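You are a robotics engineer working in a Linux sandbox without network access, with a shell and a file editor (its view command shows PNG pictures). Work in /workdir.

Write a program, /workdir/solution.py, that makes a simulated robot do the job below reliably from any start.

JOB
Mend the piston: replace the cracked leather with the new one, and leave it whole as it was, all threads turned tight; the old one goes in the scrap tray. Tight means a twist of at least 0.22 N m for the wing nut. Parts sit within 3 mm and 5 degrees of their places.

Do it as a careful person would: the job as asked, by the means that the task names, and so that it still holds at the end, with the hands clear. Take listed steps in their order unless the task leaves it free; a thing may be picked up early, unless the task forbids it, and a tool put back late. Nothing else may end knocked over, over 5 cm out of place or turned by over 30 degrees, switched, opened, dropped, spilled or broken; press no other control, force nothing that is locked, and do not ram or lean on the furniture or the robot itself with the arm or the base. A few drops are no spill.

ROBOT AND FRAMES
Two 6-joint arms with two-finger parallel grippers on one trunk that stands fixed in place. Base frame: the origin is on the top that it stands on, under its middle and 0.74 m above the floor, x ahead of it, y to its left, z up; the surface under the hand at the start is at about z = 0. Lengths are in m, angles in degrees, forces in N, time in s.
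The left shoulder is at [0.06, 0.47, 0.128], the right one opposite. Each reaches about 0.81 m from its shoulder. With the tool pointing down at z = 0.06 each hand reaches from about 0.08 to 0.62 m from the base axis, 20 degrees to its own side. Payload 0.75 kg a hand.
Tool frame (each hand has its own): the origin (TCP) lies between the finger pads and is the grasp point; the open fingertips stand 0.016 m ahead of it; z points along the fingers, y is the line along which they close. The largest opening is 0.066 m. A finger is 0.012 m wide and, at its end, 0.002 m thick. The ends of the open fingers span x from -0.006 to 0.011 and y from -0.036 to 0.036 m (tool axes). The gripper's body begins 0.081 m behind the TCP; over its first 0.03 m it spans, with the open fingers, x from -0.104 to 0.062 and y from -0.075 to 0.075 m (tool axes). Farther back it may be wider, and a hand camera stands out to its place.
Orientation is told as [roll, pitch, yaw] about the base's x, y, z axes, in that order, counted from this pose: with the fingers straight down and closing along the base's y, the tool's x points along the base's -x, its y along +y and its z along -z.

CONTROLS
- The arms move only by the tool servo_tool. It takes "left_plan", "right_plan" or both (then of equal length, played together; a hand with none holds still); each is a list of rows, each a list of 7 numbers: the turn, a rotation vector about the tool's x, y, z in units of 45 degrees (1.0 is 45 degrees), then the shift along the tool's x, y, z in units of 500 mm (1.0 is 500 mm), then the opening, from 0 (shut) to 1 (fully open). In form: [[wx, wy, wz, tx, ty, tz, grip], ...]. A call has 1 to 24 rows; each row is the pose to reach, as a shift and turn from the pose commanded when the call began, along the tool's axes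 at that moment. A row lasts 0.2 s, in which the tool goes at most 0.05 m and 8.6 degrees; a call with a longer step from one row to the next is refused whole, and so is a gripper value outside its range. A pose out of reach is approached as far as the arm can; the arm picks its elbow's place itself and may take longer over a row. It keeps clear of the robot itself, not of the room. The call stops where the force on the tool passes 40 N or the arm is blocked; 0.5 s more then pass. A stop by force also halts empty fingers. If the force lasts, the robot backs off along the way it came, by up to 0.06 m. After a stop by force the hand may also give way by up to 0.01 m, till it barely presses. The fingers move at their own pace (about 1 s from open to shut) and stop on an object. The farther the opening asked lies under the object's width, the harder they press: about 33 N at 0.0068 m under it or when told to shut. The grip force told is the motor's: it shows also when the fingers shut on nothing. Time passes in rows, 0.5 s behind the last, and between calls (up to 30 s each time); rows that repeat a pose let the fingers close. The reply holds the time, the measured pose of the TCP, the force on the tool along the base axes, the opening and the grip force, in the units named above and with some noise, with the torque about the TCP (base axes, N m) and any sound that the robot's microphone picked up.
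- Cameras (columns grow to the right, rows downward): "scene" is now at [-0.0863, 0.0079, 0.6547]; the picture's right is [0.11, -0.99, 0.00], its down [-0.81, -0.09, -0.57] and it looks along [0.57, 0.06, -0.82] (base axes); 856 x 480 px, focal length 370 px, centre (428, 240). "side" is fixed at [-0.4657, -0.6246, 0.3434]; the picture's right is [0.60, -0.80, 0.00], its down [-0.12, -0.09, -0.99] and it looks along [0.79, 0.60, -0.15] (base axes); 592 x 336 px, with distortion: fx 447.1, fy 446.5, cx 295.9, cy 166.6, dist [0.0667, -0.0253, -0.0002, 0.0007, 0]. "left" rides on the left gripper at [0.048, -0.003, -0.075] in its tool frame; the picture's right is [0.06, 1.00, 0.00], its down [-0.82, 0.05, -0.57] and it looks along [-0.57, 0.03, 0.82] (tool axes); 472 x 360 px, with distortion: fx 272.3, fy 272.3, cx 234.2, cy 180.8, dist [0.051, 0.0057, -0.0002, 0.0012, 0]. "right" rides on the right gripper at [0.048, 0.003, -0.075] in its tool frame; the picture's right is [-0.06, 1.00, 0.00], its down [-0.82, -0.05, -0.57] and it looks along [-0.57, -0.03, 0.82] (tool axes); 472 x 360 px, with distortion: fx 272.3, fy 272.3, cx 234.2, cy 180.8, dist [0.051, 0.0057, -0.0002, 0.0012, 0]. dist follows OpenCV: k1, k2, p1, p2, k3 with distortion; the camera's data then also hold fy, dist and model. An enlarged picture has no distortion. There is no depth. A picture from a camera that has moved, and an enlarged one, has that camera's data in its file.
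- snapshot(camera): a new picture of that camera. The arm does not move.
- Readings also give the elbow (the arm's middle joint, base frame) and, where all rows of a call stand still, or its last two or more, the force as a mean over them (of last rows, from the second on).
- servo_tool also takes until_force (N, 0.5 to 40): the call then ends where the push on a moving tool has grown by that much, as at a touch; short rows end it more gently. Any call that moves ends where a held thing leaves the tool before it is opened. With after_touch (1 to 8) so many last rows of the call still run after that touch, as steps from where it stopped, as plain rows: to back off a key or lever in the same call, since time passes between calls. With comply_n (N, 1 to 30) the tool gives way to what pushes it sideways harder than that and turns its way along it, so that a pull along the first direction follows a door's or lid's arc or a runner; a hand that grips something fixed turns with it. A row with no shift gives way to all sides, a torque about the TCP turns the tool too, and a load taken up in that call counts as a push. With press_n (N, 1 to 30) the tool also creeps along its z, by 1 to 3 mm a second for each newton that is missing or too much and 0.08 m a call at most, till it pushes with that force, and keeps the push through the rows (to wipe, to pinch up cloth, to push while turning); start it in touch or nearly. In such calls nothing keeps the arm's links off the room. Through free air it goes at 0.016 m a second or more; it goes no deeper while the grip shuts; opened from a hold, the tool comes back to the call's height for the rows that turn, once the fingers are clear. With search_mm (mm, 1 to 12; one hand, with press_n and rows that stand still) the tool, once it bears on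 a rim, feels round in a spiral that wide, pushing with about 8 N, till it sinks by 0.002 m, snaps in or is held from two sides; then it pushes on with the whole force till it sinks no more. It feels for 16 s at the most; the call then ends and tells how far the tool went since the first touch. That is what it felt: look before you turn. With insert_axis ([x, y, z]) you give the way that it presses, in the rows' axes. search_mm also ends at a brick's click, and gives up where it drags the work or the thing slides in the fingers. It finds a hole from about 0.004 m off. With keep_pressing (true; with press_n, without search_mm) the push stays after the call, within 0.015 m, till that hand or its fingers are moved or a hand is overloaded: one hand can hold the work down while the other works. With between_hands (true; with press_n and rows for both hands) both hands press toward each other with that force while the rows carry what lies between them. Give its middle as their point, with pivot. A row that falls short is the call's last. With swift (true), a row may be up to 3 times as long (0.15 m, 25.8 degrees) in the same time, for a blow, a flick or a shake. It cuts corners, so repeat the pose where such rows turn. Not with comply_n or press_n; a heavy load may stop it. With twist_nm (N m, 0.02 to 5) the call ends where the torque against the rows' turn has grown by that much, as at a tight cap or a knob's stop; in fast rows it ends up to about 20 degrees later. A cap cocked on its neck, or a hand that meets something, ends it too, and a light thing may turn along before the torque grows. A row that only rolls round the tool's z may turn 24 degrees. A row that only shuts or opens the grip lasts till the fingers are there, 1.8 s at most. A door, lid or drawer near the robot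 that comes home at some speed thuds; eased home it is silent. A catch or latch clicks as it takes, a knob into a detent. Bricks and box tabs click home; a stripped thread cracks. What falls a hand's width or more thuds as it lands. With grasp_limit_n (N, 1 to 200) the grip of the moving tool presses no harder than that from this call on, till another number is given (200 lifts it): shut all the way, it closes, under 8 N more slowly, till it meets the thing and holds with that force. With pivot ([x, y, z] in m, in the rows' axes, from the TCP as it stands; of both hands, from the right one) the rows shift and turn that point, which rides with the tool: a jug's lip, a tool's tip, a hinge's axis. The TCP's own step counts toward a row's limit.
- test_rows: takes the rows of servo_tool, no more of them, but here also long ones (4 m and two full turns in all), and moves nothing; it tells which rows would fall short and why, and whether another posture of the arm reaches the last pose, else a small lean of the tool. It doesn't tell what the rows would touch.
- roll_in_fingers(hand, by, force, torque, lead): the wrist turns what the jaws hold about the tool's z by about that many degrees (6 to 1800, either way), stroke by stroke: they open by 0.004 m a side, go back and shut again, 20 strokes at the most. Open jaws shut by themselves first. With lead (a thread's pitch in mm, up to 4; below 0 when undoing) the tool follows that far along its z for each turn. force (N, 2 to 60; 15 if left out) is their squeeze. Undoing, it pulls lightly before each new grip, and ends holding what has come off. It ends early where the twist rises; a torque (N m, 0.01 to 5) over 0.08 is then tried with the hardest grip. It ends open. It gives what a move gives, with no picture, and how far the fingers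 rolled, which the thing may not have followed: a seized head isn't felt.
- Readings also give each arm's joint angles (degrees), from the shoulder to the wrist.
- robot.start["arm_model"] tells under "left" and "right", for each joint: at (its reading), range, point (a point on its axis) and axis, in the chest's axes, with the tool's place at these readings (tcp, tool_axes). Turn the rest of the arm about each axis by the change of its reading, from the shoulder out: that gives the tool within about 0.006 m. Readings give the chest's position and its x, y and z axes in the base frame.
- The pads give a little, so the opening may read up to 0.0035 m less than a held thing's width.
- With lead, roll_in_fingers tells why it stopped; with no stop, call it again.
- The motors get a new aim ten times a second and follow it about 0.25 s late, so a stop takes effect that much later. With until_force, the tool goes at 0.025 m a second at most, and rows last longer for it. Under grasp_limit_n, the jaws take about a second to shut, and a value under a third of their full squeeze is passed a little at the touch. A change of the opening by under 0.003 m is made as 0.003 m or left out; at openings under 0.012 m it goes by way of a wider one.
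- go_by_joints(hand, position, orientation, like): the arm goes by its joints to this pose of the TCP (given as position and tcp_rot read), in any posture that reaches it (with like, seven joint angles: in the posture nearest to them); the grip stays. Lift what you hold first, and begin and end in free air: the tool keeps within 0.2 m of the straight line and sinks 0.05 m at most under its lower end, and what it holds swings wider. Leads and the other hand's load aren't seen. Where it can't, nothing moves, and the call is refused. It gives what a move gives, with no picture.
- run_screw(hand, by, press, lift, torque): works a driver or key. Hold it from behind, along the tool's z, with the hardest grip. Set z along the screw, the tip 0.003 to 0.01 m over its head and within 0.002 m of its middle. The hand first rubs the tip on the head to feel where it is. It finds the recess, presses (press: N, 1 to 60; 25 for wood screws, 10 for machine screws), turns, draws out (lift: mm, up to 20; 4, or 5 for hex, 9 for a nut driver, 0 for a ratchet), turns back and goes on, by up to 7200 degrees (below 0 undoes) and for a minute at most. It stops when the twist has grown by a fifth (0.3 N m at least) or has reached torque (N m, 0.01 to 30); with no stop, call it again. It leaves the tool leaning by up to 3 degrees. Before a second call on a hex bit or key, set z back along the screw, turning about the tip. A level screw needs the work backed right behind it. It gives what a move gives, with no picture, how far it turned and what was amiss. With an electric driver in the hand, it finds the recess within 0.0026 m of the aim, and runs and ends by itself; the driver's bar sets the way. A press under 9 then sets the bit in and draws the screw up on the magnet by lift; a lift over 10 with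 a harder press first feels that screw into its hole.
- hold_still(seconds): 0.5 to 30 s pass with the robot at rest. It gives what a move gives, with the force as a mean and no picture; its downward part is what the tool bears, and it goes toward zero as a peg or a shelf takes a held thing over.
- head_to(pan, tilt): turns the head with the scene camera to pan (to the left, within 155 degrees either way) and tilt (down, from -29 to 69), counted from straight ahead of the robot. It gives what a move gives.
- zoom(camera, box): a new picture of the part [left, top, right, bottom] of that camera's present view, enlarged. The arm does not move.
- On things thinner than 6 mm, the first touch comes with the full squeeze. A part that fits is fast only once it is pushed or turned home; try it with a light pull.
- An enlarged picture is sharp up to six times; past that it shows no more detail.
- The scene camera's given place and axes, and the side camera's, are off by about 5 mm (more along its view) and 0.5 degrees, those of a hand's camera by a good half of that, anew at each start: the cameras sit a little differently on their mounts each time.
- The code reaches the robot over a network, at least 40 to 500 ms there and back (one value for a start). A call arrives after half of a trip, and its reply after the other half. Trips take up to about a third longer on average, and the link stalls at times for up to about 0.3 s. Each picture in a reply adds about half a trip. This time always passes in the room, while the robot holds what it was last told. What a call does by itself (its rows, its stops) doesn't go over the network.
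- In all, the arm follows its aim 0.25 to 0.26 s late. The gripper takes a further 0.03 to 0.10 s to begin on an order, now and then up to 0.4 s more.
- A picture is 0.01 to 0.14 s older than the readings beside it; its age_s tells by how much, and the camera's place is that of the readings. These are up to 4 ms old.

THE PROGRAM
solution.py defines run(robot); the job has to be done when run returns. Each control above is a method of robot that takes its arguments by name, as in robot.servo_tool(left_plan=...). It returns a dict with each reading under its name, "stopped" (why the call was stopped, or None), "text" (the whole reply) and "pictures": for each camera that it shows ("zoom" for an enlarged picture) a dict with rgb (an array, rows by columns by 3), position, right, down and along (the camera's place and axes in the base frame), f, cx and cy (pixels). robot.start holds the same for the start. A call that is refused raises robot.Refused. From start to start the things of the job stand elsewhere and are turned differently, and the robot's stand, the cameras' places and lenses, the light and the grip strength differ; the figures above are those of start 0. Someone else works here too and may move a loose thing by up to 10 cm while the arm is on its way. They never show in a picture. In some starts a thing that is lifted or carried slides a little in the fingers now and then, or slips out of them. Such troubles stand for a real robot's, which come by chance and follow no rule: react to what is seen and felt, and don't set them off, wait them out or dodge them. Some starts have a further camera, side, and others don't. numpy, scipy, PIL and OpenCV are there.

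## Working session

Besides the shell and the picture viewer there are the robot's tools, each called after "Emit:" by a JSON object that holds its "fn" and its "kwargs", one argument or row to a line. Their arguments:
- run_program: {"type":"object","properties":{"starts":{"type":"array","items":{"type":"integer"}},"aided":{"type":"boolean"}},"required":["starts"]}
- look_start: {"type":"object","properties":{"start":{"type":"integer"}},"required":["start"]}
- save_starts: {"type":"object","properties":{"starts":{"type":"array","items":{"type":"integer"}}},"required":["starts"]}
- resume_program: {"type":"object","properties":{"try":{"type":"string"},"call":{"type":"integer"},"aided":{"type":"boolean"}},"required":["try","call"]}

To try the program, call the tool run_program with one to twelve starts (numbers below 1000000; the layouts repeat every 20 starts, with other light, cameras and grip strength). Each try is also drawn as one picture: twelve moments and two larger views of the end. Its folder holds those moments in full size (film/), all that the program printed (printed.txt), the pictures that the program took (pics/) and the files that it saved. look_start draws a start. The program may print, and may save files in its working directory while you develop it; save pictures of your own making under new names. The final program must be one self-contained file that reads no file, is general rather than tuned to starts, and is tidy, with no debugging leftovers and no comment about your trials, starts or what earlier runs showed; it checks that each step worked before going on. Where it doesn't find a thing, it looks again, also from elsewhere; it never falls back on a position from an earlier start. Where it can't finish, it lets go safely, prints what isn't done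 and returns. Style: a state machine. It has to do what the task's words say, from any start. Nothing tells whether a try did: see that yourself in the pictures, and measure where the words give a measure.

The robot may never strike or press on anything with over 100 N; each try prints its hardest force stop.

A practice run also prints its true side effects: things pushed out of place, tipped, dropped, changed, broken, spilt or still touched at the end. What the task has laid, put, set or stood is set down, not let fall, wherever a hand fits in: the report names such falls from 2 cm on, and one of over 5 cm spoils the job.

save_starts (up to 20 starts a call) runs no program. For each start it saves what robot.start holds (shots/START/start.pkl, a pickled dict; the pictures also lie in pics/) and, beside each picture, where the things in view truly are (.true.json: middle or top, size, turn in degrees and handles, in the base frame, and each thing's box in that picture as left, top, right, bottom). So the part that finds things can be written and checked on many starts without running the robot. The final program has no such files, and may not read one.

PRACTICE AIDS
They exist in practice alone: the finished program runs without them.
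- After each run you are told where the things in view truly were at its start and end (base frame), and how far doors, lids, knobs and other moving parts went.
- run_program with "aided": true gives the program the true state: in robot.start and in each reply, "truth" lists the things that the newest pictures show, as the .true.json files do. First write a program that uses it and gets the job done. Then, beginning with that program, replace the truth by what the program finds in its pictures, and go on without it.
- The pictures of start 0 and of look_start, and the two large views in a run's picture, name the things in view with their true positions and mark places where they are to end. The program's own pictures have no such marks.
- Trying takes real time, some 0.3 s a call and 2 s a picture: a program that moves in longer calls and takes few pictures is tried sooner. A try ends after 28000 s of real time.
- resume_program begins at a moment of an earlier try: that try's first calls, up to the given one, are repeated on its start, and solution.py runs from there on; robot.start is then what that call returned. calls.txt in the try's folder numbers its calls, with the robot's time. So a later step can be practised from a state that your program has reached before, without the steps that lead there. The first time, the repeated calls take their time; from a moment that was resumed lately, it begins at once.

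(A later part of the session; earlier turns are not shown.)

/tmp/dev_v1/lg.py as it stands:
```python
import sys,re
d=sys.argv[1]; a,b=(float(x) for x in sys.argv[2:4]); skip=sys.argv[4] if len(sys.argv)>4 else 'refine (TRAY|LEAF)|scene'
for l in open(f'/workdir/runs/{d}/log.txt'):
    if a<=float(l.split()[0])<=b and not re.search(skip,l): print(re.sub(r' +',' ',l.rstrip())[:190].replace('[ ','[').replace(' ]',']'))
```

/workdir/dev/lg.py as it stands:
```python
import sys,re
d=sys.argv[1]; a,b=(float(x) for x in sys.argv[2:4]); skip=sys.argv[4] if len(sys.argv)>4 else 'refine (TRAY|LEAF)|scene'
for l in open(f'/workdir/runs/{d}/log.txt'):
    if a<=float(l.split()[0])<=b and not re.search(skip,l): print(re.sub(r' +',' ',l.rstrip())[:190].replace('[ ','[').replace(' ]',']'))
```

```bash
cd /workdir/dev; cat head.txt; cat p1_arm.py
```

```text
"""Mends the pump piston.

The left hand unscrews the wing nut and parks it, the weight and the spreader on the table.
The cracked leather goes to the scrap tray, by way of the other hand where the tray is too
far. Then the new leather and the parked parts go on the rod and the nut is turned tight.
Things are found by matching the edges of their shapes in the cameras' pictures.
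"""

from functools import cached_property
from itertools import product

import cv2
import numpy as np
from scipy import ndimage
from scipy.spatial.transform import Rotation

MM = 0.001
DEG = np.pi / 180
UP = np.array([0.0, 0.0, 1.0])
DOWN = np.diag([-1.0, 1.0, -1.0])       # tool axes with the fingers straight down
JOINTS = [0, 1, 3, 4, 5, 6]             # the listed joints that move
OPEN = 0.066                            # widest opening
TIP = 0.016                             # the fingertips' lead on the TCP
LEANS = (-38 * DEG, 50 * DEG)           # how far a hand can lean before its body meets the table
CANT = 15 * DEG                         # and how far to either finger's side


class Trouble(Exception):
    """A step did not work; the state machine decides what follows."""


# ---------------------------------------------------------------- geometry

def turn(vector):
    return Rotation.from_rotvec(vector).as_matrix()


def turn_of(matrix):
    return Rotation.from_matrix(matrix).as_rotvec()


def norm(vector):
    return float(np.linalg.norm(vector))


def wrap(angle, period=2 * np.pi):
    return (angle + period / 2) % period - period / 2


class Pose:
    """A rigid placement: position p and axes R (as columns)."""

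    def __init__(self, p=(0, 0, 0), R=None):
        self.p = np.array(p, float)
        self.R = np.eye(3) if R is None else np.array(R, float)

    def __mul__(self, other):
        return Pose(self.p + self.R @ other.p, self.R @ other.R)

    def inverse(self):
        return Pose(-self.R.T @ self.p, self.R.T)

    def out(self, points):
        return np.asarray(points) @ self.R.T + self.p

    def into(self, points):
        return (np.asarray(points) - self.p) @ self.R

    def moved(self, shift=(0, 0, 0), rotation=(0, 0, 0)):
        return Pose(self.p + shift, turn(rotation) @ self.R)

    def at_height(self, z):
        return Pose([self.p[0], self.p[1], z], self.R)

    def towards(self, other, share):
        return self.moved(share * (other.p - self.p), share * turn_of(other.R @ self.R.T))

    def error_to(self, other):
        return np.r_[other.p - self.p, turn_of(other.R @ self.R.T)]

    @property
    def yaw(self):
        return float(np.arctan2(-self.R[0, 1], self.R[1, 1]))

    @property
    def lean(self):
        """The angle of the z axis to the vertical, whichever way it points."""
        return float(np.arccos(min(1.0, abs(self.R[2, 2]))))

    @property
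    def tumbled(self):
        return self.R[2, 2] < np.cos(7 * DEG)


def upright(p, yaw=0.0):
    return Pose(p, turn(yaw * UP))


def pointing_down(p, yaw=0.0, lean=0.0):
    """A hand's pose; `lean` tips the fingers away from the hand's camera."""
    return Pose(p, turn(yaw * UP) @ turn([0, -lean, 0]) @ DOWN)


def tilt_left(held):
    """The turn that a part held like this still lacks when the hand leans all it can to bring it upright."""
    x, y, z = axis = held.R[:, 2]
    lean, cant = np.clip(np.arctan2(-x, -z), *LEANS), np.clip(np.arctan2(y, np.hypot(x, z)), -CANT, CANT)
    up = turn([0, lean, 0]) @ turn([cant, 0, 0]) @ -UP
    hinge = np.cross(axis, up)
    return hinge * np.arctan2(norm(hinge), axis @ up) / max(norm(hinge), 1e-9)


def camera_pose(picture):
    axes = np.transpose([picture["right"], picture["down"], picture["along"]])
    return Pose(picture["position"], Rotation.from_matrix(axes).as_matrix())


# ---------------------------------------------------------------- arms

def eased(path):
    """The steps of a joint path, made ever shorter towards its end so that the arm does not overshoot."""
    steps, left = [], 0.0
    for end, start in zip(path[::-1], path[-2::-1]):
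        length, share = max(np.abs((end - start)[:3]).max(), 1e-6), 0.0
        while share < 0.95:
            steps.append(end + share * (start - end))
            share += (0.4 * DEG + 0.45 * (left + share * length)) / length
        left += length
    return steps[::-1]


class Arm:
    """One arm, moved in bench coordinates.

    Two things stand between a command and the true fingertips. Friction leaves each
    joint short of its aim, so every path leads the joints by as much; `bias` and `drag`
    follow the middle and the width of that band. The readings are off by `offset` (per joint),
    `shift` and `jaw` (on the wrist), which are learnt from the hand camera's view of the piston.
    """

    def __init__(self, robot, side):
        self.robot, self.side = robot, side
        model, chest = robot.start["arm_model"][side], np.array(robot.start["chest position"])
        self.zero = np.array(model["at"])[JOINTS] * DEG
        self.limits = np.array(model["range"])[JOINTS] * DEG
        self.points = np.array(model["point"])[JOINTS] + chest
        axes = np.array(model["axis"])[JOINTS]
        self.axes = axes / np.linalg.norm(axes, axis=1)[:, None]
        self.home = Pose(model["tcp"] + chest, Rotation.from_matrix(np.transpose(model["tool_axes"])).as_matrix())
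        self.shoulder, self.wrist = self.points[1], self.home.into(self.points[4])
        bent = np.r_[self.zero[:2], 29 * DEG, self.zero[3:]]
        self.stretch = norm(self.forward(bent)[0].out(self.wrist) - self.shoulder)
        self.offset, self.shift, self.jaw = np.zeros(6), np.zeros(3), Pose()
        self.sense = -np.sign(self.axes[0, 2])      # the arms are mirror images
        self.drag = np.ones(6)
        self.mount = self.read_mount = self.home.inverse() * camera_pose(robot.start["pictures"][side])
        self.calibrated = False
        self.misfit = False     # the load has been tried on the rod in this grip
        self.grip, self.span, self.load, self.held = 1.0, OPEN, None, None
        self.read(robot.start)
        self.start_afresh()

    def start_afresh(self):
        self.aim, self.bias, self.gain = self.q.copy(), np.zeros(6), 0.9

    def read(self, reply):
        self.reply = reply
        self.q = np.array(reply[self.side + "_joint angles"])[JOINTS] * DEG
        self.rounding = np.array(reply[self.side + "_position"]) - self.forward(self.q)[0].p
        self.gap = reply[self.side + "_finger_gap"]
        self.force = np.array(reply[self.side + "_wrist_force"])
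        self.torque = np.array(reply[self.side + "_ft_torque"])

    # kinematics

    def forward(self, q):
        """The tool's pose and Jacobian at these joint angles."""
        link, axes, points = Pose(), [], []
        for axis, point, R in zip(self.axes, self.points, turn(self.axes * (q - self.zero)[:, None])):
            axes.append(link.R @ axis)
            points.append(link.out(point))
            link = link * Pose(point - R @ point, R)
        tool = link * self.home
        return tool, np.vstack([np.cross(axes, tool.p - np.array(points)).T, np.transpose(axes)])

    def true_at(self, q):
        tool, jacobian = self.forward(q + self.offset)
        return tool.moved(self.shift + self.rounding) * self.jaw, jacobian

    @property
    def pose(self):
        return self.true_at(self.q)[0]

    @property
    def footing(self):
        """The ground under the load as it is set down, in the tool's frame."""
        shape, R = self.load.shape, turn(tilt_left(self.held)) @ self.held.R
        middle = self.held.out(shape.middle)
        return Pose(middle + ((self.held.out(shape.skin) - middle) @ R[:, 2]).min() * R[:, 2], R)

    def solve(self, goal, q):
        """Joint angles near q that put the tool at the goal, or None."""
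        q = q.copy()
        for _ in range(60):
            tool, jacobian = self.true_at(q)
            error = tool.error_to(goal)
            if np.abs(error).max() < 1e-5:
                return q if np.all((q > self.limits[:, 0] + DEG) & (q < self.limits[:, 1] - DEG)) else None
            step = np.linalg.solve(jacobian.T @ jacobian + 1e-6 * np.eye(6), jacobian.T @ error)
            q += step * min(1.0, 0.4 / np.abs(step).max())
            q[2] = max(q[2], 16 * DEG, 16 * DEG - self.offset[2])
        return None

    def spare(self, pose):
        """How much farther the arm could stretch from this pose."""
        return self.stretch - norm(pose.out(self.wrist) - self.shoulder - self.shift)

    def within_reach(self, pose):
        """The pose, drawn level towards the shoulder as far as the arm needs."""
        way = pose.out(self.wrist) - self.shoulder - self.shift
        excess = norm(way[:2]) - np.sqrt(self.stretch ** 2 - way[2] ** 2)
        return pose.moved(-max(excess, 0.0) * np.r_[way[:2], 0] / norm(way[:2]))

    def bearing(self, point):
        return float(np.arctan2(*(point - self.shoulder)[1::-1]))

    def roll_at(self, pose):
        """The last joint's angle in this pose, near enough."""
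        return wrap(pose.yaw - self.bearing(pose.out(self.wrist)))

    def can_take(self, pose):
        """Whether the arm can take this pose, with some room to its joints' limits."""
        if self.spare(pose) < 0:
            return False
        seed = np.r_[-self.sense * self.bearing(pose.out(self.wrist)), 0.2, 1.6, 0, 1.4, self.sense * self.roll_at(pose)]
        q = self.solve(pose, seed)
        return (q is not None and np.all((q > self.limits[:, 0] + 6 * DEG) & (q < self.limits[:, 1] - 6 * DEG))
                and abs(q[3]) < 70 * DEG and q[4] > 15 * DEG)

    def correct(self, error):
        """Takes in a seen error of the tool's pose (shift, turn) with the least change to the model."""
        goal = self.pose.moved(error[:3], error[3:])
        spread = np.diag(np.r_[np.full(6, 1.5 * DEG), np.full(3, 10 * MM)] ** 2)
        for _ in range(3):
            tool, jacobian = self.true_at(self.q)
            effect = np.hstack([jacobian, np.eye(6)[:, :3]])
            change = spread @ effect.T @ np.linalg.solve(effect @ spread @ effect.T, tool.error_to(goal))
            self.offset += change[:6]
            self.shift += change[6:]

    # motion

    def command_for(self, q, heading=0.0):
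        """The aim that brings the joints to q as they turn this way; with no heading, leaves them slack there."""
        reach = norm((self.forward(q)[0].p - self.shoulder)[:2])
        slack = np.array([0.07, 0.55 + 1.3 * reach, 0.35, 0.1, 0.12, 0.08])
        droop = np.array([0, -4.2 * max(reach - 0.36, 0), 0, 0, 0, 0])
        return q + self.bias + (droop + heading * slack * self.drag) * DEG

    def servo(self, rows, aim, **options):
        plan = [[float(value) for value in row] for row in rows]
        self.read(self.robot.servo_tool(**{self.side + "_plan": plan}, **options))
        self.aim = aim
        if self.reply["stopped"]:
            self.start_afresh()
        return self.reply["stopped"]

    def send(self, aims):
        """Commands the joint angles one after the other, a row each."""
        poses = [self.forward(self.aim)[0]]
        for aim in aims:
            last, goal = poses[-1], self.forward(aim)[0]
            error = last.error_to(goal)
            count = int(max(norm(error[:3]) / 0.048, norm(error[3:]) / (8.3 * DEG))) + 1
            poses += [last.towards(goal, (i + 1) / count) for i in range(count)]
        for first in range(0, len(poses) - 1, 24):
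            steps = [poses[first].inverse() * pose for pose in poses[first + 1:first + 25]]
            if self.servo([[*turn_of(s.R) / (45 * DEG), *s.p / 0.5, self.grip] for s in steps], aims[-1]):
                break
        return self.reply["stopped"]

    def slacken(self):
        self.send([self.command_for(self.q)])

    def follow(self, path, free):
        """Leads the joints along the path and leaves them slack. What a `free` path misses is due to friction."""
        before, at, heading, aims = self.q.copy(), self.q.copy(), np.zeros(6), []
        for q in path:
            moving = np.abs(q - at) > 0.03 * DEG
            heading = np.where(moving, np.sign(q - at), heading)
            at = np.where(moving, q, at)
            aims.append(self.command_for(q, heading))
        stopped = self.send(aims + [aims[-1], self.command_for(path[-1])])
        if self.load and not self.grips():
            raise Trouble(f"the {self.load.name} has left the {self.side} hand")
        if stopped and free:
            raise Trouble(f"the {self.side} arm was stopped: {stopped}")
        if free:
            miss = np.clip(path[-1] - self.q, -DEG, DEG)
            miss *= (heading != 0) & ((self.q != before) | (heading * miss > 0))
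            self.bias += self.gain * miss
            self.drag = np.clip(self.drag + 0.1 * heading * miss / DEG / [0.2, 1.2, 0.35, 0.3, 0.3, 0.3], 0.4, 1.5)
            self.gain = max(0.45, 0.8 * self.gain)

    def move(self, *goals, step=0.03, free=True):
        """Goes in straight lines through the goals."""
        pose, q, path = self.pose, self.q, []
        for goal in goals:
            error = pose.error_to(goal)
            count = int(max(norm(error[:3]) / step, norm(error[3:]) / (7.5 * DEG))) + 1
            for i in range(count):
                q = self.solve(pose.towards(goal, (i + 1) / count), q)
                if q is None:
                    raise Trouble(f"the {self.side} hand cannot reach {np.round(goal.p, 3)}")
                path.append(q)
            pose = goal
        self.follow(eased([self.q] + path), free)

    def settle(self, goal, across=0.6 * MM, along=1.0 * MM, tries=5):
        """Repeats a short move until the tool is at the goal, and tells whether it is."""
        while True:
            error = self.pose.error_to(goal)
            there = norm(error[:2]) < across and abs(error[2]) < along and norm(error[3:]) < 0.8 * DEG
            if there or tries == 0:
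                return there
            self.move(goal)
            tries -= 1

    def press(self, goal, step=0.004):
        """Goes to a goal that may lie beyond a contact, then eases off. Gives the height left over."""
        self.move(goal, step=step, free=False)
        left = self.pose.p[2] - goal.p[2]
        self.slacken()
        return left

    def roll(self, angle, rise=0.0, pace=22 * DEG, rest=0, **options):
        """Turns the wrist alone, anticlockwise from above, while the hand rises by `rise`."""
        tool, jacobian = self.forward(self.aim)
        aim = self.aim + np.linalg.solve(jacobian, np.r_[-rise * tool.R[:, 2], 0, 0, 0])
        aim[5] += self.sense * angle
        count = max(1, int(np.ceil(abs(angle) / pace)))
        shares = np.minimum(np.arange(1, count + rest + 1) / count, 1)
        return self.servo([[0, 0, -s * angle / (45 * DEG), 0, 0, -s * rise / 0.5, self.grip] for s in shares], aim, **options)

    def jaws(self, opening):
        self.grip = float(np.clip(opening / OPEN, 0, 1))
        self.servo([[0, 0, 0, 0, 0, 0, self.grip]], self.aim)

    def grips(self):
        """Whether the jaws are shut on something as wide as expected."""
        return self.grip == 0 and abs(self.gap - self.span) < 3.5 * MM

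    def release(self, opening=OPEN):
        self.load = None
        self.jaws(opening)
```

```bash
cd /workdir/dev; python3 lg.py 033_start46 640 700
```

```text
640 #59 stand NUT hand [256.4 270.8 -0.5] [-0.2 -0.1 0.1] 15 0.82
649 shut left [257.1 271.4 20.1] yaw -74 lean 0.3 q6 -29 0.0233
652 #60 held NUT [-1.2 0.1 21.4] d [-0.9 0.1 0.8] [-0. -0.5 0.] 0.74
652 FIT call 324 ['wing nut', None] 3 cpu 47
659 #61 held NUT [-1.2 0.1 21.3] d [-0. -0.1 -0.1] [-0. -0. 0.3] 0.71
659 #62 rodend [-0.4 -0.8 0.] 0.77
670 !! left call 331 ['stopped in row 5 (left hand): the force on the tool passed its limit at 40 N (the readings are from after the stop); the commanded pose is now the measured one'] gap 0
671 press left [166.8 143. 116.8] left 2.5 F [-1.9 3.7 -4.1]
671 SCREW_DOWN call 332 [None, None] 4 cpu 48
673 roll -183 [166.3 142.3 137.3] q6 -89.4 Tz 0.00 0.0233
681 shut left [167.6 142.3 134.8] yaw 17 lean 0.3 q6 89 0.0233
684 roll -179 [165. 141.9 134.] q6 -89.5 Tz 0.05 0.0233
689 #63 refine NUT [166.7 142. 115.1] 107.8 0.76
689 #63 refine NUT [166.9 142. 114.9] 107.7 0.75
689 #63 refine NUT [166.9 142.1 114.8] 107.7 0.75
694 shut left [167.4 142.2 134.] yaw 18 lean 0.2 q6 91 0.0233
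696 roll -181 [164.8 142. 133.7] q6 -89.3 Tz 0.11 0.0233
```

```bash
cd /workdir/dev; cat p5_bench.py p6_job.py
```

```text
from p4_see import *


# ---------------------------------------------------------------- the bench

HOVER = 0.045           # how far over a grasp the hand waits and looks
FREE_ROOM = 0.022       # a clearance that leaves nothing to wish for
OVER_ROD = 0.17         # the hand's height for looking at the piston


class Obstacle:
    """A box with rounded corners, or a cylinder, that reaches from below up to `top`."""

    def __init__(self, pose, top, radius=0.0, half=(0.0, 0.0)):
        self.pose, self.top, self.radius, self.half = pose, top, radius, np.array(half)

    def distance(self, points):
        local = self.pose.into(points)
        beside = np.linalg.norm(np.maximum(np.abs(local[..., :2]) - self.half, 0), axis=-1) - self.radius
        above = local[..., 2] - self.top
        return np.where((beside > 0) & (above > 0), np.hypot(beside, above), np.maximum(beside, above))


class Stance:
    """A pose of the hand at a part, with the width that it grips and its opening around that."""

    def __init__(self, hand, span, opening, cost):
        self.hand, self.span, self.opening, self.cost = hand, span, opening, cost
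        self.merit = None


def hull(arm, gap):
    """Points on the outside of the hand and of its load, in the tool's frame."""
    points = [(x, y, z) for x in np.linspace(-104, 62, 15) for y in np.linspace(-75, 75, 14) for z in (-81, -111)]
    points += [tuple(point[:3]) for z in np.linspace(-150, arm.wrist[2] / MM - 40, 4) for point in circle([0, 0, z], 55, 12)]
    points += [corner for side in (-1, 1) for back in range(0, 61, 10) for corner in finger(side, gap / MM)(back)]
    points = np.array(points) * MM
    if arm.load:
        rings = [circle([0, 0, z], radius, 12)[:, :3] for z in (0, arm.load.height) for radius in (arm.load.radius, 6 * MM)]
        points = np.vstack([points, arm.held.out(np.vstack(rings))])
    return points


def table_grid(step, near=0.05, far=0.56, side=0.45):
    return [upright([x, y, 0]) for x in np.arange(near, far, step) for y in np.arange(-side, side + step / 2, step)]


class Bench:
    """Where things are, and where a hand can go among them."""

    def __init__(self, shoulders):
        self.old = Part("cracked leather", CUP, 62, 28, 18, 4, 55, 5, 66, OVERTURNED_CUP)
        self.new = Part("new leather", CUP, 62, 28, 18, 4, 55, 5, 66)
        self.spreader = Part("spreader", SPREADER, 66, 22, 26, 26, 25.3, 15.5, 38)
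        self.weight = Part("weight", WEIGHT, 92, 20, 14, 14, 39.2, 3, 60, WEIGHT)
        self.nut = Part("wing nut", NUT, 106, 27, 28, 16, 23.2, 3.5, 66)
        self.mended = [self.new, self.spreader, self.weight, self.nut]
        self.parts = [self.old] + self.mended
        self.stack = [self.old, self.spreader, self.weight, self.nut]
        self.nut_height = self.nut.seat
        self.piston = self.tray = self.leaflet = None
        self.last_goal = Pose()
        self.mishaps = []       # where a hand was bound when something went wrong
        self.robot = [Obstacle(upright([x, 0, 0]), top, radius)
                      for x, top, radius in ((0, 0.075, 0.05), (0, 0.14, 0.035), (-0.03, 0.25, 0.03))]
        self.robot += [Obstacle(upright([*shoulder[:2], 0]), top, radius)
                       for shoulder in shoulders for top, radius in ((0.02, 0.12), (0.085, 0.072), (0.17, 0.05))]

    def on_rod(self, z):
        return self.piston.moved(z * UP)

    def stacked(self, stack=None, nut_height=None):
        """The stack's shapes with their poses on the piston; the nut counts by its hub."""
        return [(HUB, upright((nut_height or self.nut_height) * UP)) if part is self.nut else (part.shape, upright(part.seat * UP))
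                for part in (self.stack if stack is None else stack)]

    def screens(self, but):
        """What may hide this part from a camera."""
        return piston_members(self.piston, self.stacked()) + [(part.shape, part.pose) for part in self.parts if part.pose and part is not but]

    def enter(self, part, pose):
        """Notes where a lost part has turned up, which may be on the rod."""
        part.seen_at(pose)
        if not part.pose.tumbled and norm((part.pose.p - self.piston.p)[:2]) < 0.008 and all(part.seat > under.seat for under in self.stack):
            part.pose = None
            self.stack.append(part)

    def in_tray(self, pose):
        return pose is not None and np.all(np.abs(self.tray.into(pose.p)) < [0.065, 0.05, 0.012])

    def astray(self):
        """The topmost of the parts that have tumbled or lie where they must not, or None."""
        parts = [part for part in self.parts if part.pose and
                 (part is not self.old if self.in_tray(part.pose) else part.pose.tumbled or part.pose.p[2] > 0.01)]
        return max(parts, key=lambda part: part.middle[2], default=None)

    def obstacles(self, but=None):
        things = list(self.robot)
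        if self.piston:
            things += [Obstacle(self.piston, 0.031, half=(0.04, 0.06)), Obstacle(self.piston, 0.062, 0.024),
                       Obstacle(self.piston, ROD_TIP, 0.006)]
            things += [Obstacle(self.piston, part.seat + part.height + 0.01 * (part is self.nut), part.radius) for part in self.stack]
        if self.tray:
            things += [Obstacle(self.tray * Pose([*at, 0]), 0.025, half=half) for side in (-1, 1)
                       for at, half in (((side * 0.067, 0), (0.003, 0.055)), ((0, side * 0.052), (0.07, 0.003)))]
        if self.leaflet:
            things.append(Obstacle(self.leaflet * Pose([0.075, 0, 0.131], turn([0, -LEAFLET_SLOPE, 0])), 0.005, half=(0.155, 0.215)))
        return things + [Obstacle(upright(part.middle), part.radius if part.pose.tumbled else part.height / 2, part.radius)
                         for part in self.parts if part.pose and part is not but]

    def clearance(self, points, but=None):
        """The least distance to any obstacle, taken over the points' last axis."""
        return np.min([thing.distance(points).min(-1) for thing in self.obstacles(but)], axis=0)

    def best_of(self, arm, groups, but, least=2 * MM):
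        """The best stance that the hand can come down to, or None. Later groups cost more."""
        best = None
        for group in groups:
            if best and best.merit > FREE_ROOM - 0.004 - group[0].cost:
                break
            points = hull(arm, group[0].opening)
            for stance in group:
                hand, above, roll = stance.hand, stance.hand.moved(HOVER * UP), abs(arm.roll_at(stance.hand))
                if min(arm.spare(hand), arm.spare(above)) < 0 or roll > 155 * DEG:
                    continue
                clear = self.clearance(np.vstack([hand.towards(above, share).out(points) for share in (0, 0.5, 1)]), but)
                errors = [hand.error_to(pose) for pose in self.mishaps]
                failures = sum(norm(error[:3]) < 0.07 and norm(error[3:]) < 8 * DEG for error in errors)
                stance.merit = min(clear, FREE_ROOM) - 0.0015 * roll ** 2 - stance.cost - 0.003 * failures ** 2
                if clear > least and not (best and best.merit > stance.merit) and arm.can_take(hand) and arm.can_take(above):
                    best = stance
        return best

    def stance_to_take(self, arm, part, at, plain=False):
        """How to take a part: straight from above if it can be done, else leaning or in a narrower way."""
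        if at.tumbled:
            return self.stance_to_right(arm, part, at)
        ways = [(np.arange(0, 360, 15), part.width, 0.0)]
        if part is self.nut:
            ways = [((-90, 90), part.width, 0.0), ((0, 180), 0.053, 0.012), ((-115, -65, 65, 115), part.width, 0.014)]
        groups = [[Stance(part.grasp(at, at.yaw + yaw * DEG, side * lean * DEG), span, min(OPEN, span + room),
                          cost + 0.002 * (room < 0.02) + (0.006 + 0.0003 * lean) * (lean > 0)) for yaw in yaws for side in {1, -1 if lean else 1}]
                  for yaws, span, cost in ways for room in (0.026, 0.009) for lean in (0, 10, 18, 26, 34)]
        groups.sort(key=lambda group: group[0].cost)
        return self.best_of(arm, groups[:1] if plain else groups, part)

    def stance_to_right(self, arm, part, at):
        """How to take a tumbled part so that it can be set down as nearly upright as may be, or at least in the open."""
        skin, stances = at.out(part.shape.skin), []
        for yaw, lean, height, depth in product(np.arange(0, 360, 15) * DEG, np.arange(-35, 46, 10) * DEG,
                                                np.arange(3 * MM, part.height, 3 * MM), (7 * MM, 12 * MM)):
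            pinch = pointing_down(at.out(height * UP), np.arctan2(at.R[1, 2], at.R[0, 2]) + yaw, lean)
            room = pinch.p[2] - skin[:, 2].min() - MM - 5.5 * MM * np.sin(abs(lean))
            hand = pinch * Pose([-2.5 * MM, 0, min(depth, room / np.cos(lean)) - TIP])
            points = hand.into(skin)
            low, high = sides = pinched(points, -1.5 * MM)
            if high - low > 0.013 and abs(sides.mean()) < 2 * MM and np.abs(pinched(points, 2.5 * MM) - sides).sum() < 1.5 * MM:
                held = hand.inverse() * at
                skew = abs(held.R[1, 2]) * np.hypot(*held.R[::2, 2])
                cost = 0.025 * norm(tilt_left(held)) + 0.06 * skew + 0.003 * abs(lean) + 0.1 * (part.height - height + depth)
                width = 2 * np.abs(points[points[:, 2] < TIP + 3 * MM, 1]).max()
                stances += [Stance(hand, high - low - MM, min(OPEN, width + room), cost + 0.002 * (room < 0.01)) for room in (0.02, 0.008)]
        return self.best_of(arm, [[stance] for stance in sorted(stances, key=lambda stance: stance.cost)], part, 0.0)

    def stance_to_put(self, arm, places):
        opening, hand = min(OPEN, arm.span + 0.016), arm.footing.inverse()
        groups = [[Stance(at * hand, arm.span, opening, 0.002 * i) for at in turned(place, 15, 360)] for i, place in enumerate(places)]
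        return self.best_of(arm, groups, arm.load)

    def free_spot(self, arm, taker):
        """The hand's pose for setting its load down where the taker can pick it up again."""
        part, spots = arm.load, table_grid(0.015, near=0.09, far=0.5, side=0.42)
        centres = np.array([spot.p for spot in spots])
        room = self.clearance(centres[:, None] + 0.012 * UP, part) - part.radius
        room[np.all(np.abs(self.tray.into(centres)[:, :2]) < [0.07, 0.055], axis=1)] = 0
        aside = centres - self.piston.p
        sight_line = np.r_[self.piston.p[:2] + [0.09, 0], 0]
        behind = (aside @ sight_line > 0) & (np.abs(np.cross(aside, sight_line)[:, 2]) < 0.06 * norm(sight_line))
        reaches = np.array([np.linalg.norm((centres - one.shoulder)[:, :2], axis=1) for one in (arm, taker)])
        between_arms = np.maximum(0.16 - np.abs(centres[:, 1]), 0) * (arm is taker)
        cost = (0.5 * np.linalg.norm(aside, axis=1) + 3 * np.maximum(0.055 - room, 0) + 0.05 * behind + 0.4 * between_arms
                + 2 * np.maximum(reaches - 0.53, 0).sum(0) + 2 * np.maximum(0.27 - reaches, 0).sum(0))
        usable, options = np.flatnonzero((room > 0.015) & (reaches.max(0) < 0.69)), []
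        for index in usable[np.argsort(cost[usable])][:120]:
            put = self.stance_to_put(arm, [spots[index]])
            take = put and self.stance_to_take(taker, part, upright(centres[index], (put.hand * arm.footing).yaw), plain=part is not self.old)
            if take:
                options.append((4 * (put.merit + take.merit) - cost[index], put.hand))
                if len(options) == 10 or min(put.merit, take.merit) > 0.8 * FREE_ROOM:
                    break
        if not options:
            raise Trouble(f"there is no free place for the {part.name}")
        return max(options, key=lambda option: option[0])[1]

    def travel(self, arm, goal, but=None):
        """Takes the hand to the goal, no higher than it has to go to keep clear of things."""
        start, points = arm.pose, hull(arm, arm.gap)
        roll = arm.sense * arm.q[5] + wrap(arm.roll_at(start) - arm.sense * arm.q[5])
        swing = arm.roll_at(goal) - roll + wrap(arm.bearing(goal.out(arm.wrist)) - arm.bearing(start.out(arm.wrist)))
        length = norm((goal.p - start.p)[:2])
        tilts = np.array([turn_of(pointing_down(end.p, end.yaw).R.T @ end.R) for end in (start, goal)])
        shares = np.linspace(0, 1, int(max(length / 0.025, max(abs(swing), norm(tilts[1] - tilts[0])) / (7 * DEG))) + 2)
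        leans = np.maximum(1 - np.c_[shares, 1 - shares] * max(1, length / 0.15), 0) @ tilts
        way = [pointing_down(start.p + share * (goal.p - start.p), start.yaw + share * swing) * Pose(R=turn(lean))
               for share, lean in zip(shares, leans)]
        heights, self.last_goal = [], goal
        for pose in way:
            options = [arm.within_reach(pose.at_height(z)) for z in np.arange(pose.p[2], max(0.22, pose.p[2] + MM), 0.008)]
            clear = self.clearance(np.array([option.out(points) for option in options]), but)
            heights.append(options[np.argmax(np.minimum(clear, 0.014))].p[2])
        fall = np.abs(shares[:, None] - shares) * length
        heights = np.max(np.array(heights) - 1.2 * np.maximum(fall - 0.026, 0), axis=1)
        arm.move(*[arm.within_reach(pose.at_height(z)) for pose, z in zip(way, heights)], goal)
from p5_bench import *


# ---------------------------------------------------------------- looking the bench over

class Lookout:
    """Finds things with the head's camera and enters them on the bench."""

    def __init__(self, robot, bench):
        self.robot, self.bench = robot, bench
        self.fix = Pose()       # from where the camera is told to be to where it is
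        self.aim = self.whole = self.first = None

    def face(self, pan, tilt):
        if self.aim != (pan, tilt):
            self.robot.head_to(pan=pan, tilt=tilt)
            self.aim = (pan, tilt)
        self.whole = self.view_of(self.robot.snapshot(camera="scene")["pictures"]["scene"])

    def view_of(self, picture):
        view = View(picture, self.fix * camera_pose(picture))
        view.screens = piston_members(self.bench.piston, self.bench.stacked()) if self.bench.piston else []
        return view

    def close_up(self, centre, radius):
        return self.view_of(zoom(self.robot, "scene", self.whole.pose.into(centre), radius))

    def survey(self, carried):
        """Looks for everything that is not in a hand, from other sides too if something is missing.

        Gives the parts that are not found standing, and those that may have tumbled.
        """
        bench = self.bench
        wanted = None
        for pan, tilt in ((0, 55), (32, 50), (-32, 50), (0, 67)):
            self.face(pan, tilt)
            if wanted is None and (bench.piston or self.find_piston()):
                self.first = self.first or self.whole
                self.read_stack(carried)
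                loose = [part for part in bench.parts if part not in bench.stack + carried]
                fallen = [part for part in loose if (part.pose.tumbled if part.pose else part.last is not None)]
< truncated lines 255-617 >
....p[2])
            self.bench.travel(arm, home.at_height(max(home.p[2], 0.3 * (not self.bench.piston))))

    def withdraw(self, arm):
        """Rises straight up, off the rod or from among the things on the table."""
        pose, piston = arm.pose, self.bench.piston
        on_rod = piston and norm((pose.p - piston.p)[:2]) < 0.03
        height = ROD_TIP + TIP + 0.025 if on_rod else 0.065
        if pose.p[2] < height - 0.005:
            arm.move(arm.within_reach(pose.at_height(height)), step=0.012, free=False)

    def make_ready(self, arm):
        """Sends the other arm out of the way and, the first time, calibrates this one."""
        self.rest(self.right if arm is self.left else self.left)
        if not arm.calibrated:
            self.calibrate(arm)

    def reach(self, arm, goal, across=0.8 * MM, along=1.0 * MM):
        arm.move(goal, step=0.015)
        if not (arm.settle(goal, across, along) or arm.settle(goal, across + MM, along + 1.5 * MM, 4)):
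            raise Trouble(f"the {arm.side} hand does not get to its place")

    def yaw_at_piston(self):
        return self.left.bearing(self.bench.piston.p) + 60 * DEG

    def over_piston(self, yaw):
        arm = self.left
        self.make_ready(arm)
        self.bench.travel(arm, arm.within_reach(pointing_down(self.bench.on_rod(OVER_ROD).p, yaw)))
        if arm.grip < 1:
            arm.jaws(OPEN)
        self.sight(arm)

    # looking with the hands' cameras

    def calibrate(self, arm):
        """Learns how the camera sits on the hand, and how the hand truly stands to the piston."""
        piston = self.bench.piston
        arm.jaws(OPEN)
        for back, height in ((0.05, 0.21), (0.09, 0.2), (0.02, 0.22)):
            yaw = arm.bearing(piston.p)
            self.bench.travel(arm, arm.within_reach(pointing_down(upright(piston.p, yaw).out([-back, 0, height]), yaw)))
            arm.mount = arm.read_mount
            shift, borne = fit_fingertips(hand_view(arm, arm.pose.out([0, 0, 0.01]), 0.034), arm.gap)
            if borne > 0.5:
                arm.mount = arm.mount.moved(shift)
            if self.try_sight(arm, WIDE) and borne > 0.5:
                break
        else:
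            raise Trouble(f"the {arm.side} hand's camera does not show the piston")
        self.sight(arm)
        if arm is self.left:
            self.centre_jaws(arm)
        arm.calibrated = True

    def centre_jaws(self, arm):
        """Two sights with only the wrist turned between them tell how the jaws sit on its axis."""
        piston = self.bench.piston
        self.bench.travel(arm, arm.within_reach(pointing_down(self.bench.on_rod(OVER_ROD).p, arm.bearing(piston.p) + 75 * DEG)))
        self.sight(arm)
        first = arm.pose.R
        arm.roll(-150 * DEG)
        error = self.sight(arm)
        slip = np.linalg.lstsq((arm.pose.R - first)[:2, :2], np.c_[error[:2], error[3:5]], rcond=None)[0]
        pose = arm.pose
        arm.jaw = arm.jaw * Pose([*slip[:, 0], 0], turn([*slip[:, 1], 0]))
        arm.correct(arm.pose.error_to(pose))

    def try_sight(self, arm, spread=NEAR):
        """Corrects the arm by a look at the piston. Gives the error that was found, or None."""
        bench = self.bench
        view = hand_view(arm, bench.on_rod(0.06).p, 0.11 if spread is WIDE else 0.075)
        seen, borne = fit_piston(view, bench.piston, bench.stacked(), spread)
        if len(borne) < 60 or borne.mean() < 0.5:
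            return None
        error = view.hand.error_to(bench.piston * seen.inverse() * view.hand)
        arm.correct(error)
        return list(error)

    def sight(self, arm):
        error = self.try_sight(arm) or (self.try_sight(arm, WIDE) and self.try_sight(arm))
        if not error:
            raise Trouble("the piston does not look as it should")
        return np.array(error)

    def peer_at(self, centre, radius):
        """The left hand's view of a place from above."""
        bench, arm = self.bench, self.left
        self.make_ready(arm)
        above = pointing_down([*centre[:2], max(OVER_ROD, centre[2] + 0.09)], arm.bearing(centre))
        for back in np.arange(0, 0.2, 0.02):
            hand = arm.within_reach(above * Pose([back, 0, 0]))
            if bench.clearance(hand.out(hull(arm, OPEN))) > 0.012 and arm.can_take(hand):
                bench.travel(arm, hand)
                break
        if not arm.load:
            arm.jaws(OPEN)
        if norm((centre - bench.piston.p)[:2]) < 0.08:
            self.try_sight(arm)
        return hand_view(arm, centre, radius)

    def see_nut(self):
        """The nut's pose on the rod."""
        bench, arm = self.bench, self.left
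        view = hand_view(arm, bench.on_rod(0.125).p, 0.036)
        guesses = [pose for z in NUT_HEIGHTS for pose in turned(bench.on_rod(z), 6)]
        fits = [refine(view, NUT, pose, spread_of(0.7, 3, 0.5, 5), view.screens)
                for _, pose in matches(view, NUT, guesses, 1.5 * MM, view.screens)[:3]]
        pose, borne = best_fit(fits)
        if borne < 0.4:
            raise Trouble("the wing nut is not seen on the rod")
        if abs(pose.p[2] - min(bench.nut_height, THREAD_TOP)) > 1.5 * MM:
            bench.nut_height = float(np.clip(pose.p[2], bench.nut.seat, THREAD_TOP))
        return pose

    def look_in_hand(self, arm):
        view = hand_view(arm, (arm.pose * arm.held).out([0, 0, arm.load.height * 0.6]), arm.load.radius + 0.011)
        held, borne = find_held(view, arm.load.shape, arm.held)
        if borne > 0.4:
            arm.held = held
        return borne > 0.4

    def home_in(self, arm, part):
        """Comes down to just over a part on the table, following it by sight. Gives the stance for the grasp."""
        for _ in range(4):
            stance = self.bench.stance_to_take(arm, part, part.pose)
            if not stance:
                raise Trouble(f"the {arm.side} hand cannot get at the {part.name}")
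            arm.jaws(stance.opening)
            self.bench.travel(arm, stance.hand.moved(HOVER * UP), part)
            over = part.top - stance.hand.out(TIP * UP)[2]
            if self.still_there(arm, part, stance):
                self.reach(arm, stance.hand.moved((over + 0.008) * UP), across=3 * MM, along=3 * MM)
                if self.still_there(arm, part, stance):
                    self.reach(arm, stance.hand.moved((over + 0.003) * UP), across=1.2 * MM, along=2.5 * MM)
                    return stance
                arm.move(arm.within_reach(arm.pose.moved(0.03 * UP)))
        raise Trouble(f"the {part.name} does not keep still")

    def still_there(self, arm, part, stance):
        """Looks at the part and moves the stance with it. False if it is so far off as to need a new stance."""
        before, middle, view = part.pose, part.middle, hand_view(arm, part.middle, 0.055)
        if before.tumbled:
            guesses = [before.moved(z * UP) for z in (-0.012, 0, 0.012)]
            pose, borne = find_lying(view, part.shape, guesses, 0.025, view.screens + self.bench.screens(part))
        else:
            pose, borne = find_standing(view, part.shape, around(before, 0.018, 1), 0.011, view.screens, spread_of(10, 3, 1, 5))
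        if borne < 0.5 * max(0.5, view.shows(view.pixels(before.out(part.shape.skin))).mean()):
            raise Trouble(f"the {part.name} is not where it was")
        if before.tumbled:
            part.seen_at(pose)
            swing = np.cross(before.R[:, 2], part.pose.R[:, 2])
        else:
            swing = wrap(pose.yaw - before.yaw, np.pi) * (part.shape is NUT) * UP
            part.seen_at(upright(pose.p, before.yaw + swing[2]))
        stance.hand = Pose(part.middle, turn(swing)) * stance.hand.moved(-middle)
        return norm(part.middle - middle) < 0.012 and norm(swing) < 12 * DEG and norm(swing[:2]) < 4 * DEG

    def lined_up(self, part):
        """How the held part is to stand over the rod, so that the arm has it easy."""
        bench, arm = self.bench, self.left
        wish = 90 * DEG if part is bench.nut else 60 * DEG

        def cost(at):
            hand = at.moved(0.13 * UP) * arm.held.inverse()
            spare = min(arm.spare(hand), arm.spare(self.past_rod(at)) + 0.006)
            return abs(arm.roll_at(hand) - wish) + 200 * max(0.0, 0.002 - spare)
        return min(turned(bench.piston, 5, 360), key=cost)

    def past_rod(self, at):
        """The hand's pose from which its camera sees the rod's end behind the held part."""
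        hand = at.moved((ROD_TIP + 0.022) * UP) * self.left.held.inverse()
        return hand.moved(turn(hand.yaw * UP) @ [0.031, 0, 0])

    def aim_at_rod(self, at):
        """Looks at the part in the fingers and at the rod's end, and brings the one over the other."""
        arm, piston = self.left, self.bench.piston
        self.bench.travel(arm, arm.within_reach(self.past_rod(at)))
        if not self.look_in_hand(arm):
            raise Trouble(f"the {arm.load.name} is not seen in the hand")
        view = hand_view(arm, piston.p + ROD_TIP * UP, 0.045)
        for score, seen in matches(view, ROD_END, [piston], 4.5 * MM, view.screens, 1.5):
            if score > 0.3:
                arm.correct(np.r_[piston.p - seen.p, 0, 0, 0])
        arm.move(at.moved((ROD_TIP + 0.018) * UP) * arm.held.inverse())

    # handling

    def close_on(self, arm, part, span):
        arm.jaws(0)
        arm.span, part.last = arm.gap, arm.pose.p
        if abs(arm.gap - span) > max(3.5 * MM, 0.12 * span):
            raise Trouble(f"the fingers have not got the {part.name}")

    def take(self, arm, part, at):
        arm.load, arm.held = part, arm.pose.inverse() * at
        arm.held.p[1], arm.misfit, part.searches = 0.0, False, 0

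    def lift_off(self, part):
        bench, arm = self.bench, self.left
        at = self.nut_in_fingers() if part is bench.nut else bench.on_rod(part.seat)
        self.take(arm, part, at)
        bench.stack.remove(part)
        if part.seat + part.bore < THREAD_FOOT:
            self.ease_onto_thread(arm, arm.pose.moved((THREAD_FOOT - part.seat - part.bore) * UP))
        for _ in range(5):
            arm.move(upright(bench.on_rod(ROD_TIP + 0.016).p, at.yaw) * arm.held.inverse(), step=0.008)
            self.look_in_hand(arm)
            if (arm.pose * arm.held).p[2] > ROD_TIP + 0.006:
                return
        raise Trouble(f"the {part.name} sticks on the rod")

    def ease_onto_thread(self, arm, hand):
        """Lifts a part over the thread's foot, which it meets with the hand at this pose.

        The foot catches a part that is off centre. The hand then feels round for a side with play, and goes that way.
        """
        foot, side = hand.p[2], np.array([1.0, 0, 0])
        if arm.pose.p[2] < foot - 6 * MM:
            arm.move(hand.moved(-3 * MM * UP), step=0.008)
        for _ in range(16):
            if arm.press(Pose(arm.pose.p + 4.5 * MM * UP, hand.R)) < -2.2 * MM:
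                foot, below = max(foot, arm.pose.p[2]), Pose(arm.pose.p - 2 * MM * UP, hand.R)
                for size in np.arange(2, 5, 0.25) * MM:
                    side = turn(137 * DEG * UP) @ side
                    arm.move(below.moved(size * side), free=False)
                    if (arm.pose.p - below.p) @ side > 0.9 * MM:
                        break
            elif arm.pose.p[2] > foot + 6 * MM:
                return

    def set_down(self, arm, hand):
        """Puts the load on the table or in the tray, where it would be with the hand at this pose."""
        part, place = arm.load, hand * arm.footing
        self.bench.travel(arm, hand.moved(HOVER * UP))
        self.look_in_hand(arm)
        hand = place * arm.footing.inverse()
        self.reach(arm, hand.moved(0.008 * UP), across=2 * MM, along=3 * MM)
        for depth in (0.004, 0.008, 0.012):
            if arm.press(hand.moved(-depth * UP)) > 2.2 * MM:
                break
        else:
            raise Trouble(f"nothing takes the {part.name}'s weight")
        at = arm.pose * arm.footing
        arm.release(min(OPEN, arm.span + 0.016))
        part.seen_at(upright([*at.p[:2], place.p[2]], at.yaw))
        if norm(tilt_left(arm.held)) > 12 * DEG:
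            part.pose = None
        arm.move(arm.within_reach(arm.pose.moved(HOVER * UP)))

    def put_aside(self, arm):
        if arm.load and arm.grips():
            self.set_down(arm, self.bench.free_spot(arm, arm))

    def lower(self, arm):
        """Takes the load straight down until something bears it."""
        while arm.load and arm.grips() and arm.pose.p[2] > 0.01:
            if arm.press(arm.pose.moved(-0.008 * UP)) > 0.004:
                break

    def tray_places(self):
        return [self.bench.tray * Pose([x, 0, TRAY_FLOOR]) for x in (0, -0.012, 0.012)]

    def nut_grasp(self, yaw):
        return self.bench.nut.grasp(self.bench.on_rod(min(self.bench.nut_height, THREAD_TOP)), yaw)

    def grip_nut(self, roll):
        """Takes the nut by its hub, between the wings, with the wrist about at this angle."""
        bench, arm = self.bench, self.left
        wish = arm.bearing(bench.piston.p) + roll
        self.over_piston(wish)
        yaw = wish + wrap(self.see_nut().yaw + 90 * DEG - wish, np.pi)
        bench.travel(arm, arm.within_reach(pointing_down(bench.on_rod(OVER_ROD).p, yaw)))
        self.reach(arm, self.nut_grasp(yaw))
        self.close_on(arm, bench.nut, bench.nut.width)

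    def turn_nut(self, until, pace, twist):
        """Turns the nut until the wrist is at this angle, following the thread. Tells whether a twist stopped it."""
        bench, arm = self.bench, self.left
        before = arm.q[5]
        stopped = arm.roll(until - before, PITCH * (until - before) / (2 * np.pi), pace, twist_nm=twist)
        bench.nut_height = max(bench.nut.seat, bench.nut_height + PITCH * (arm.q[5] - before) / (2 * np.pi))
        return bool(stopped)

    def regrip_nut(self, back, look):
        arm = self.left
        arm.jaws(OPEN)
        arm.roll(back)
        yaw = arm.pose.yaw
        if look:
            wish = yaw - 0.3 * arm.q[5]
            yaw = wish + wrap(self.see_nut().yaw + 90 * DEG - wish, np.pi)
            arm.roll(yaw - arm.pose.yaw)
        arm.settle(self.nut_grasp(yaw), 1.2 * MM, 1.2 * MM)
        self.close_on(arm, self.bench.nut, self.bench.nut.width)

    def nut_lifts(self):
        """Whether the nut is off its thread: it is seen to come along with a light pull."""
        arm = self.left
        held = arm.pose.inverse() * self.nut_in_fingers()
        arm.press(arm.pose.moved(0.007 * UP))
        held, borne = find_held(hand_view(arm, self.bench.on_rod(0.135).p, 0.038), NUT, held)
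        return arm.grips() and borne > 0.4 and (arm.pose * held).p[2] > THREAD_TOP + 2.5 * MM

    def nut_in_fingers(self):
        hand = self.left.pose
        return upright(hand.p - (self.bench.nut.grip + TIP) * UP, hand.yaw + 90 * DEG)


def run(robot):
    Job(robot).run()
```

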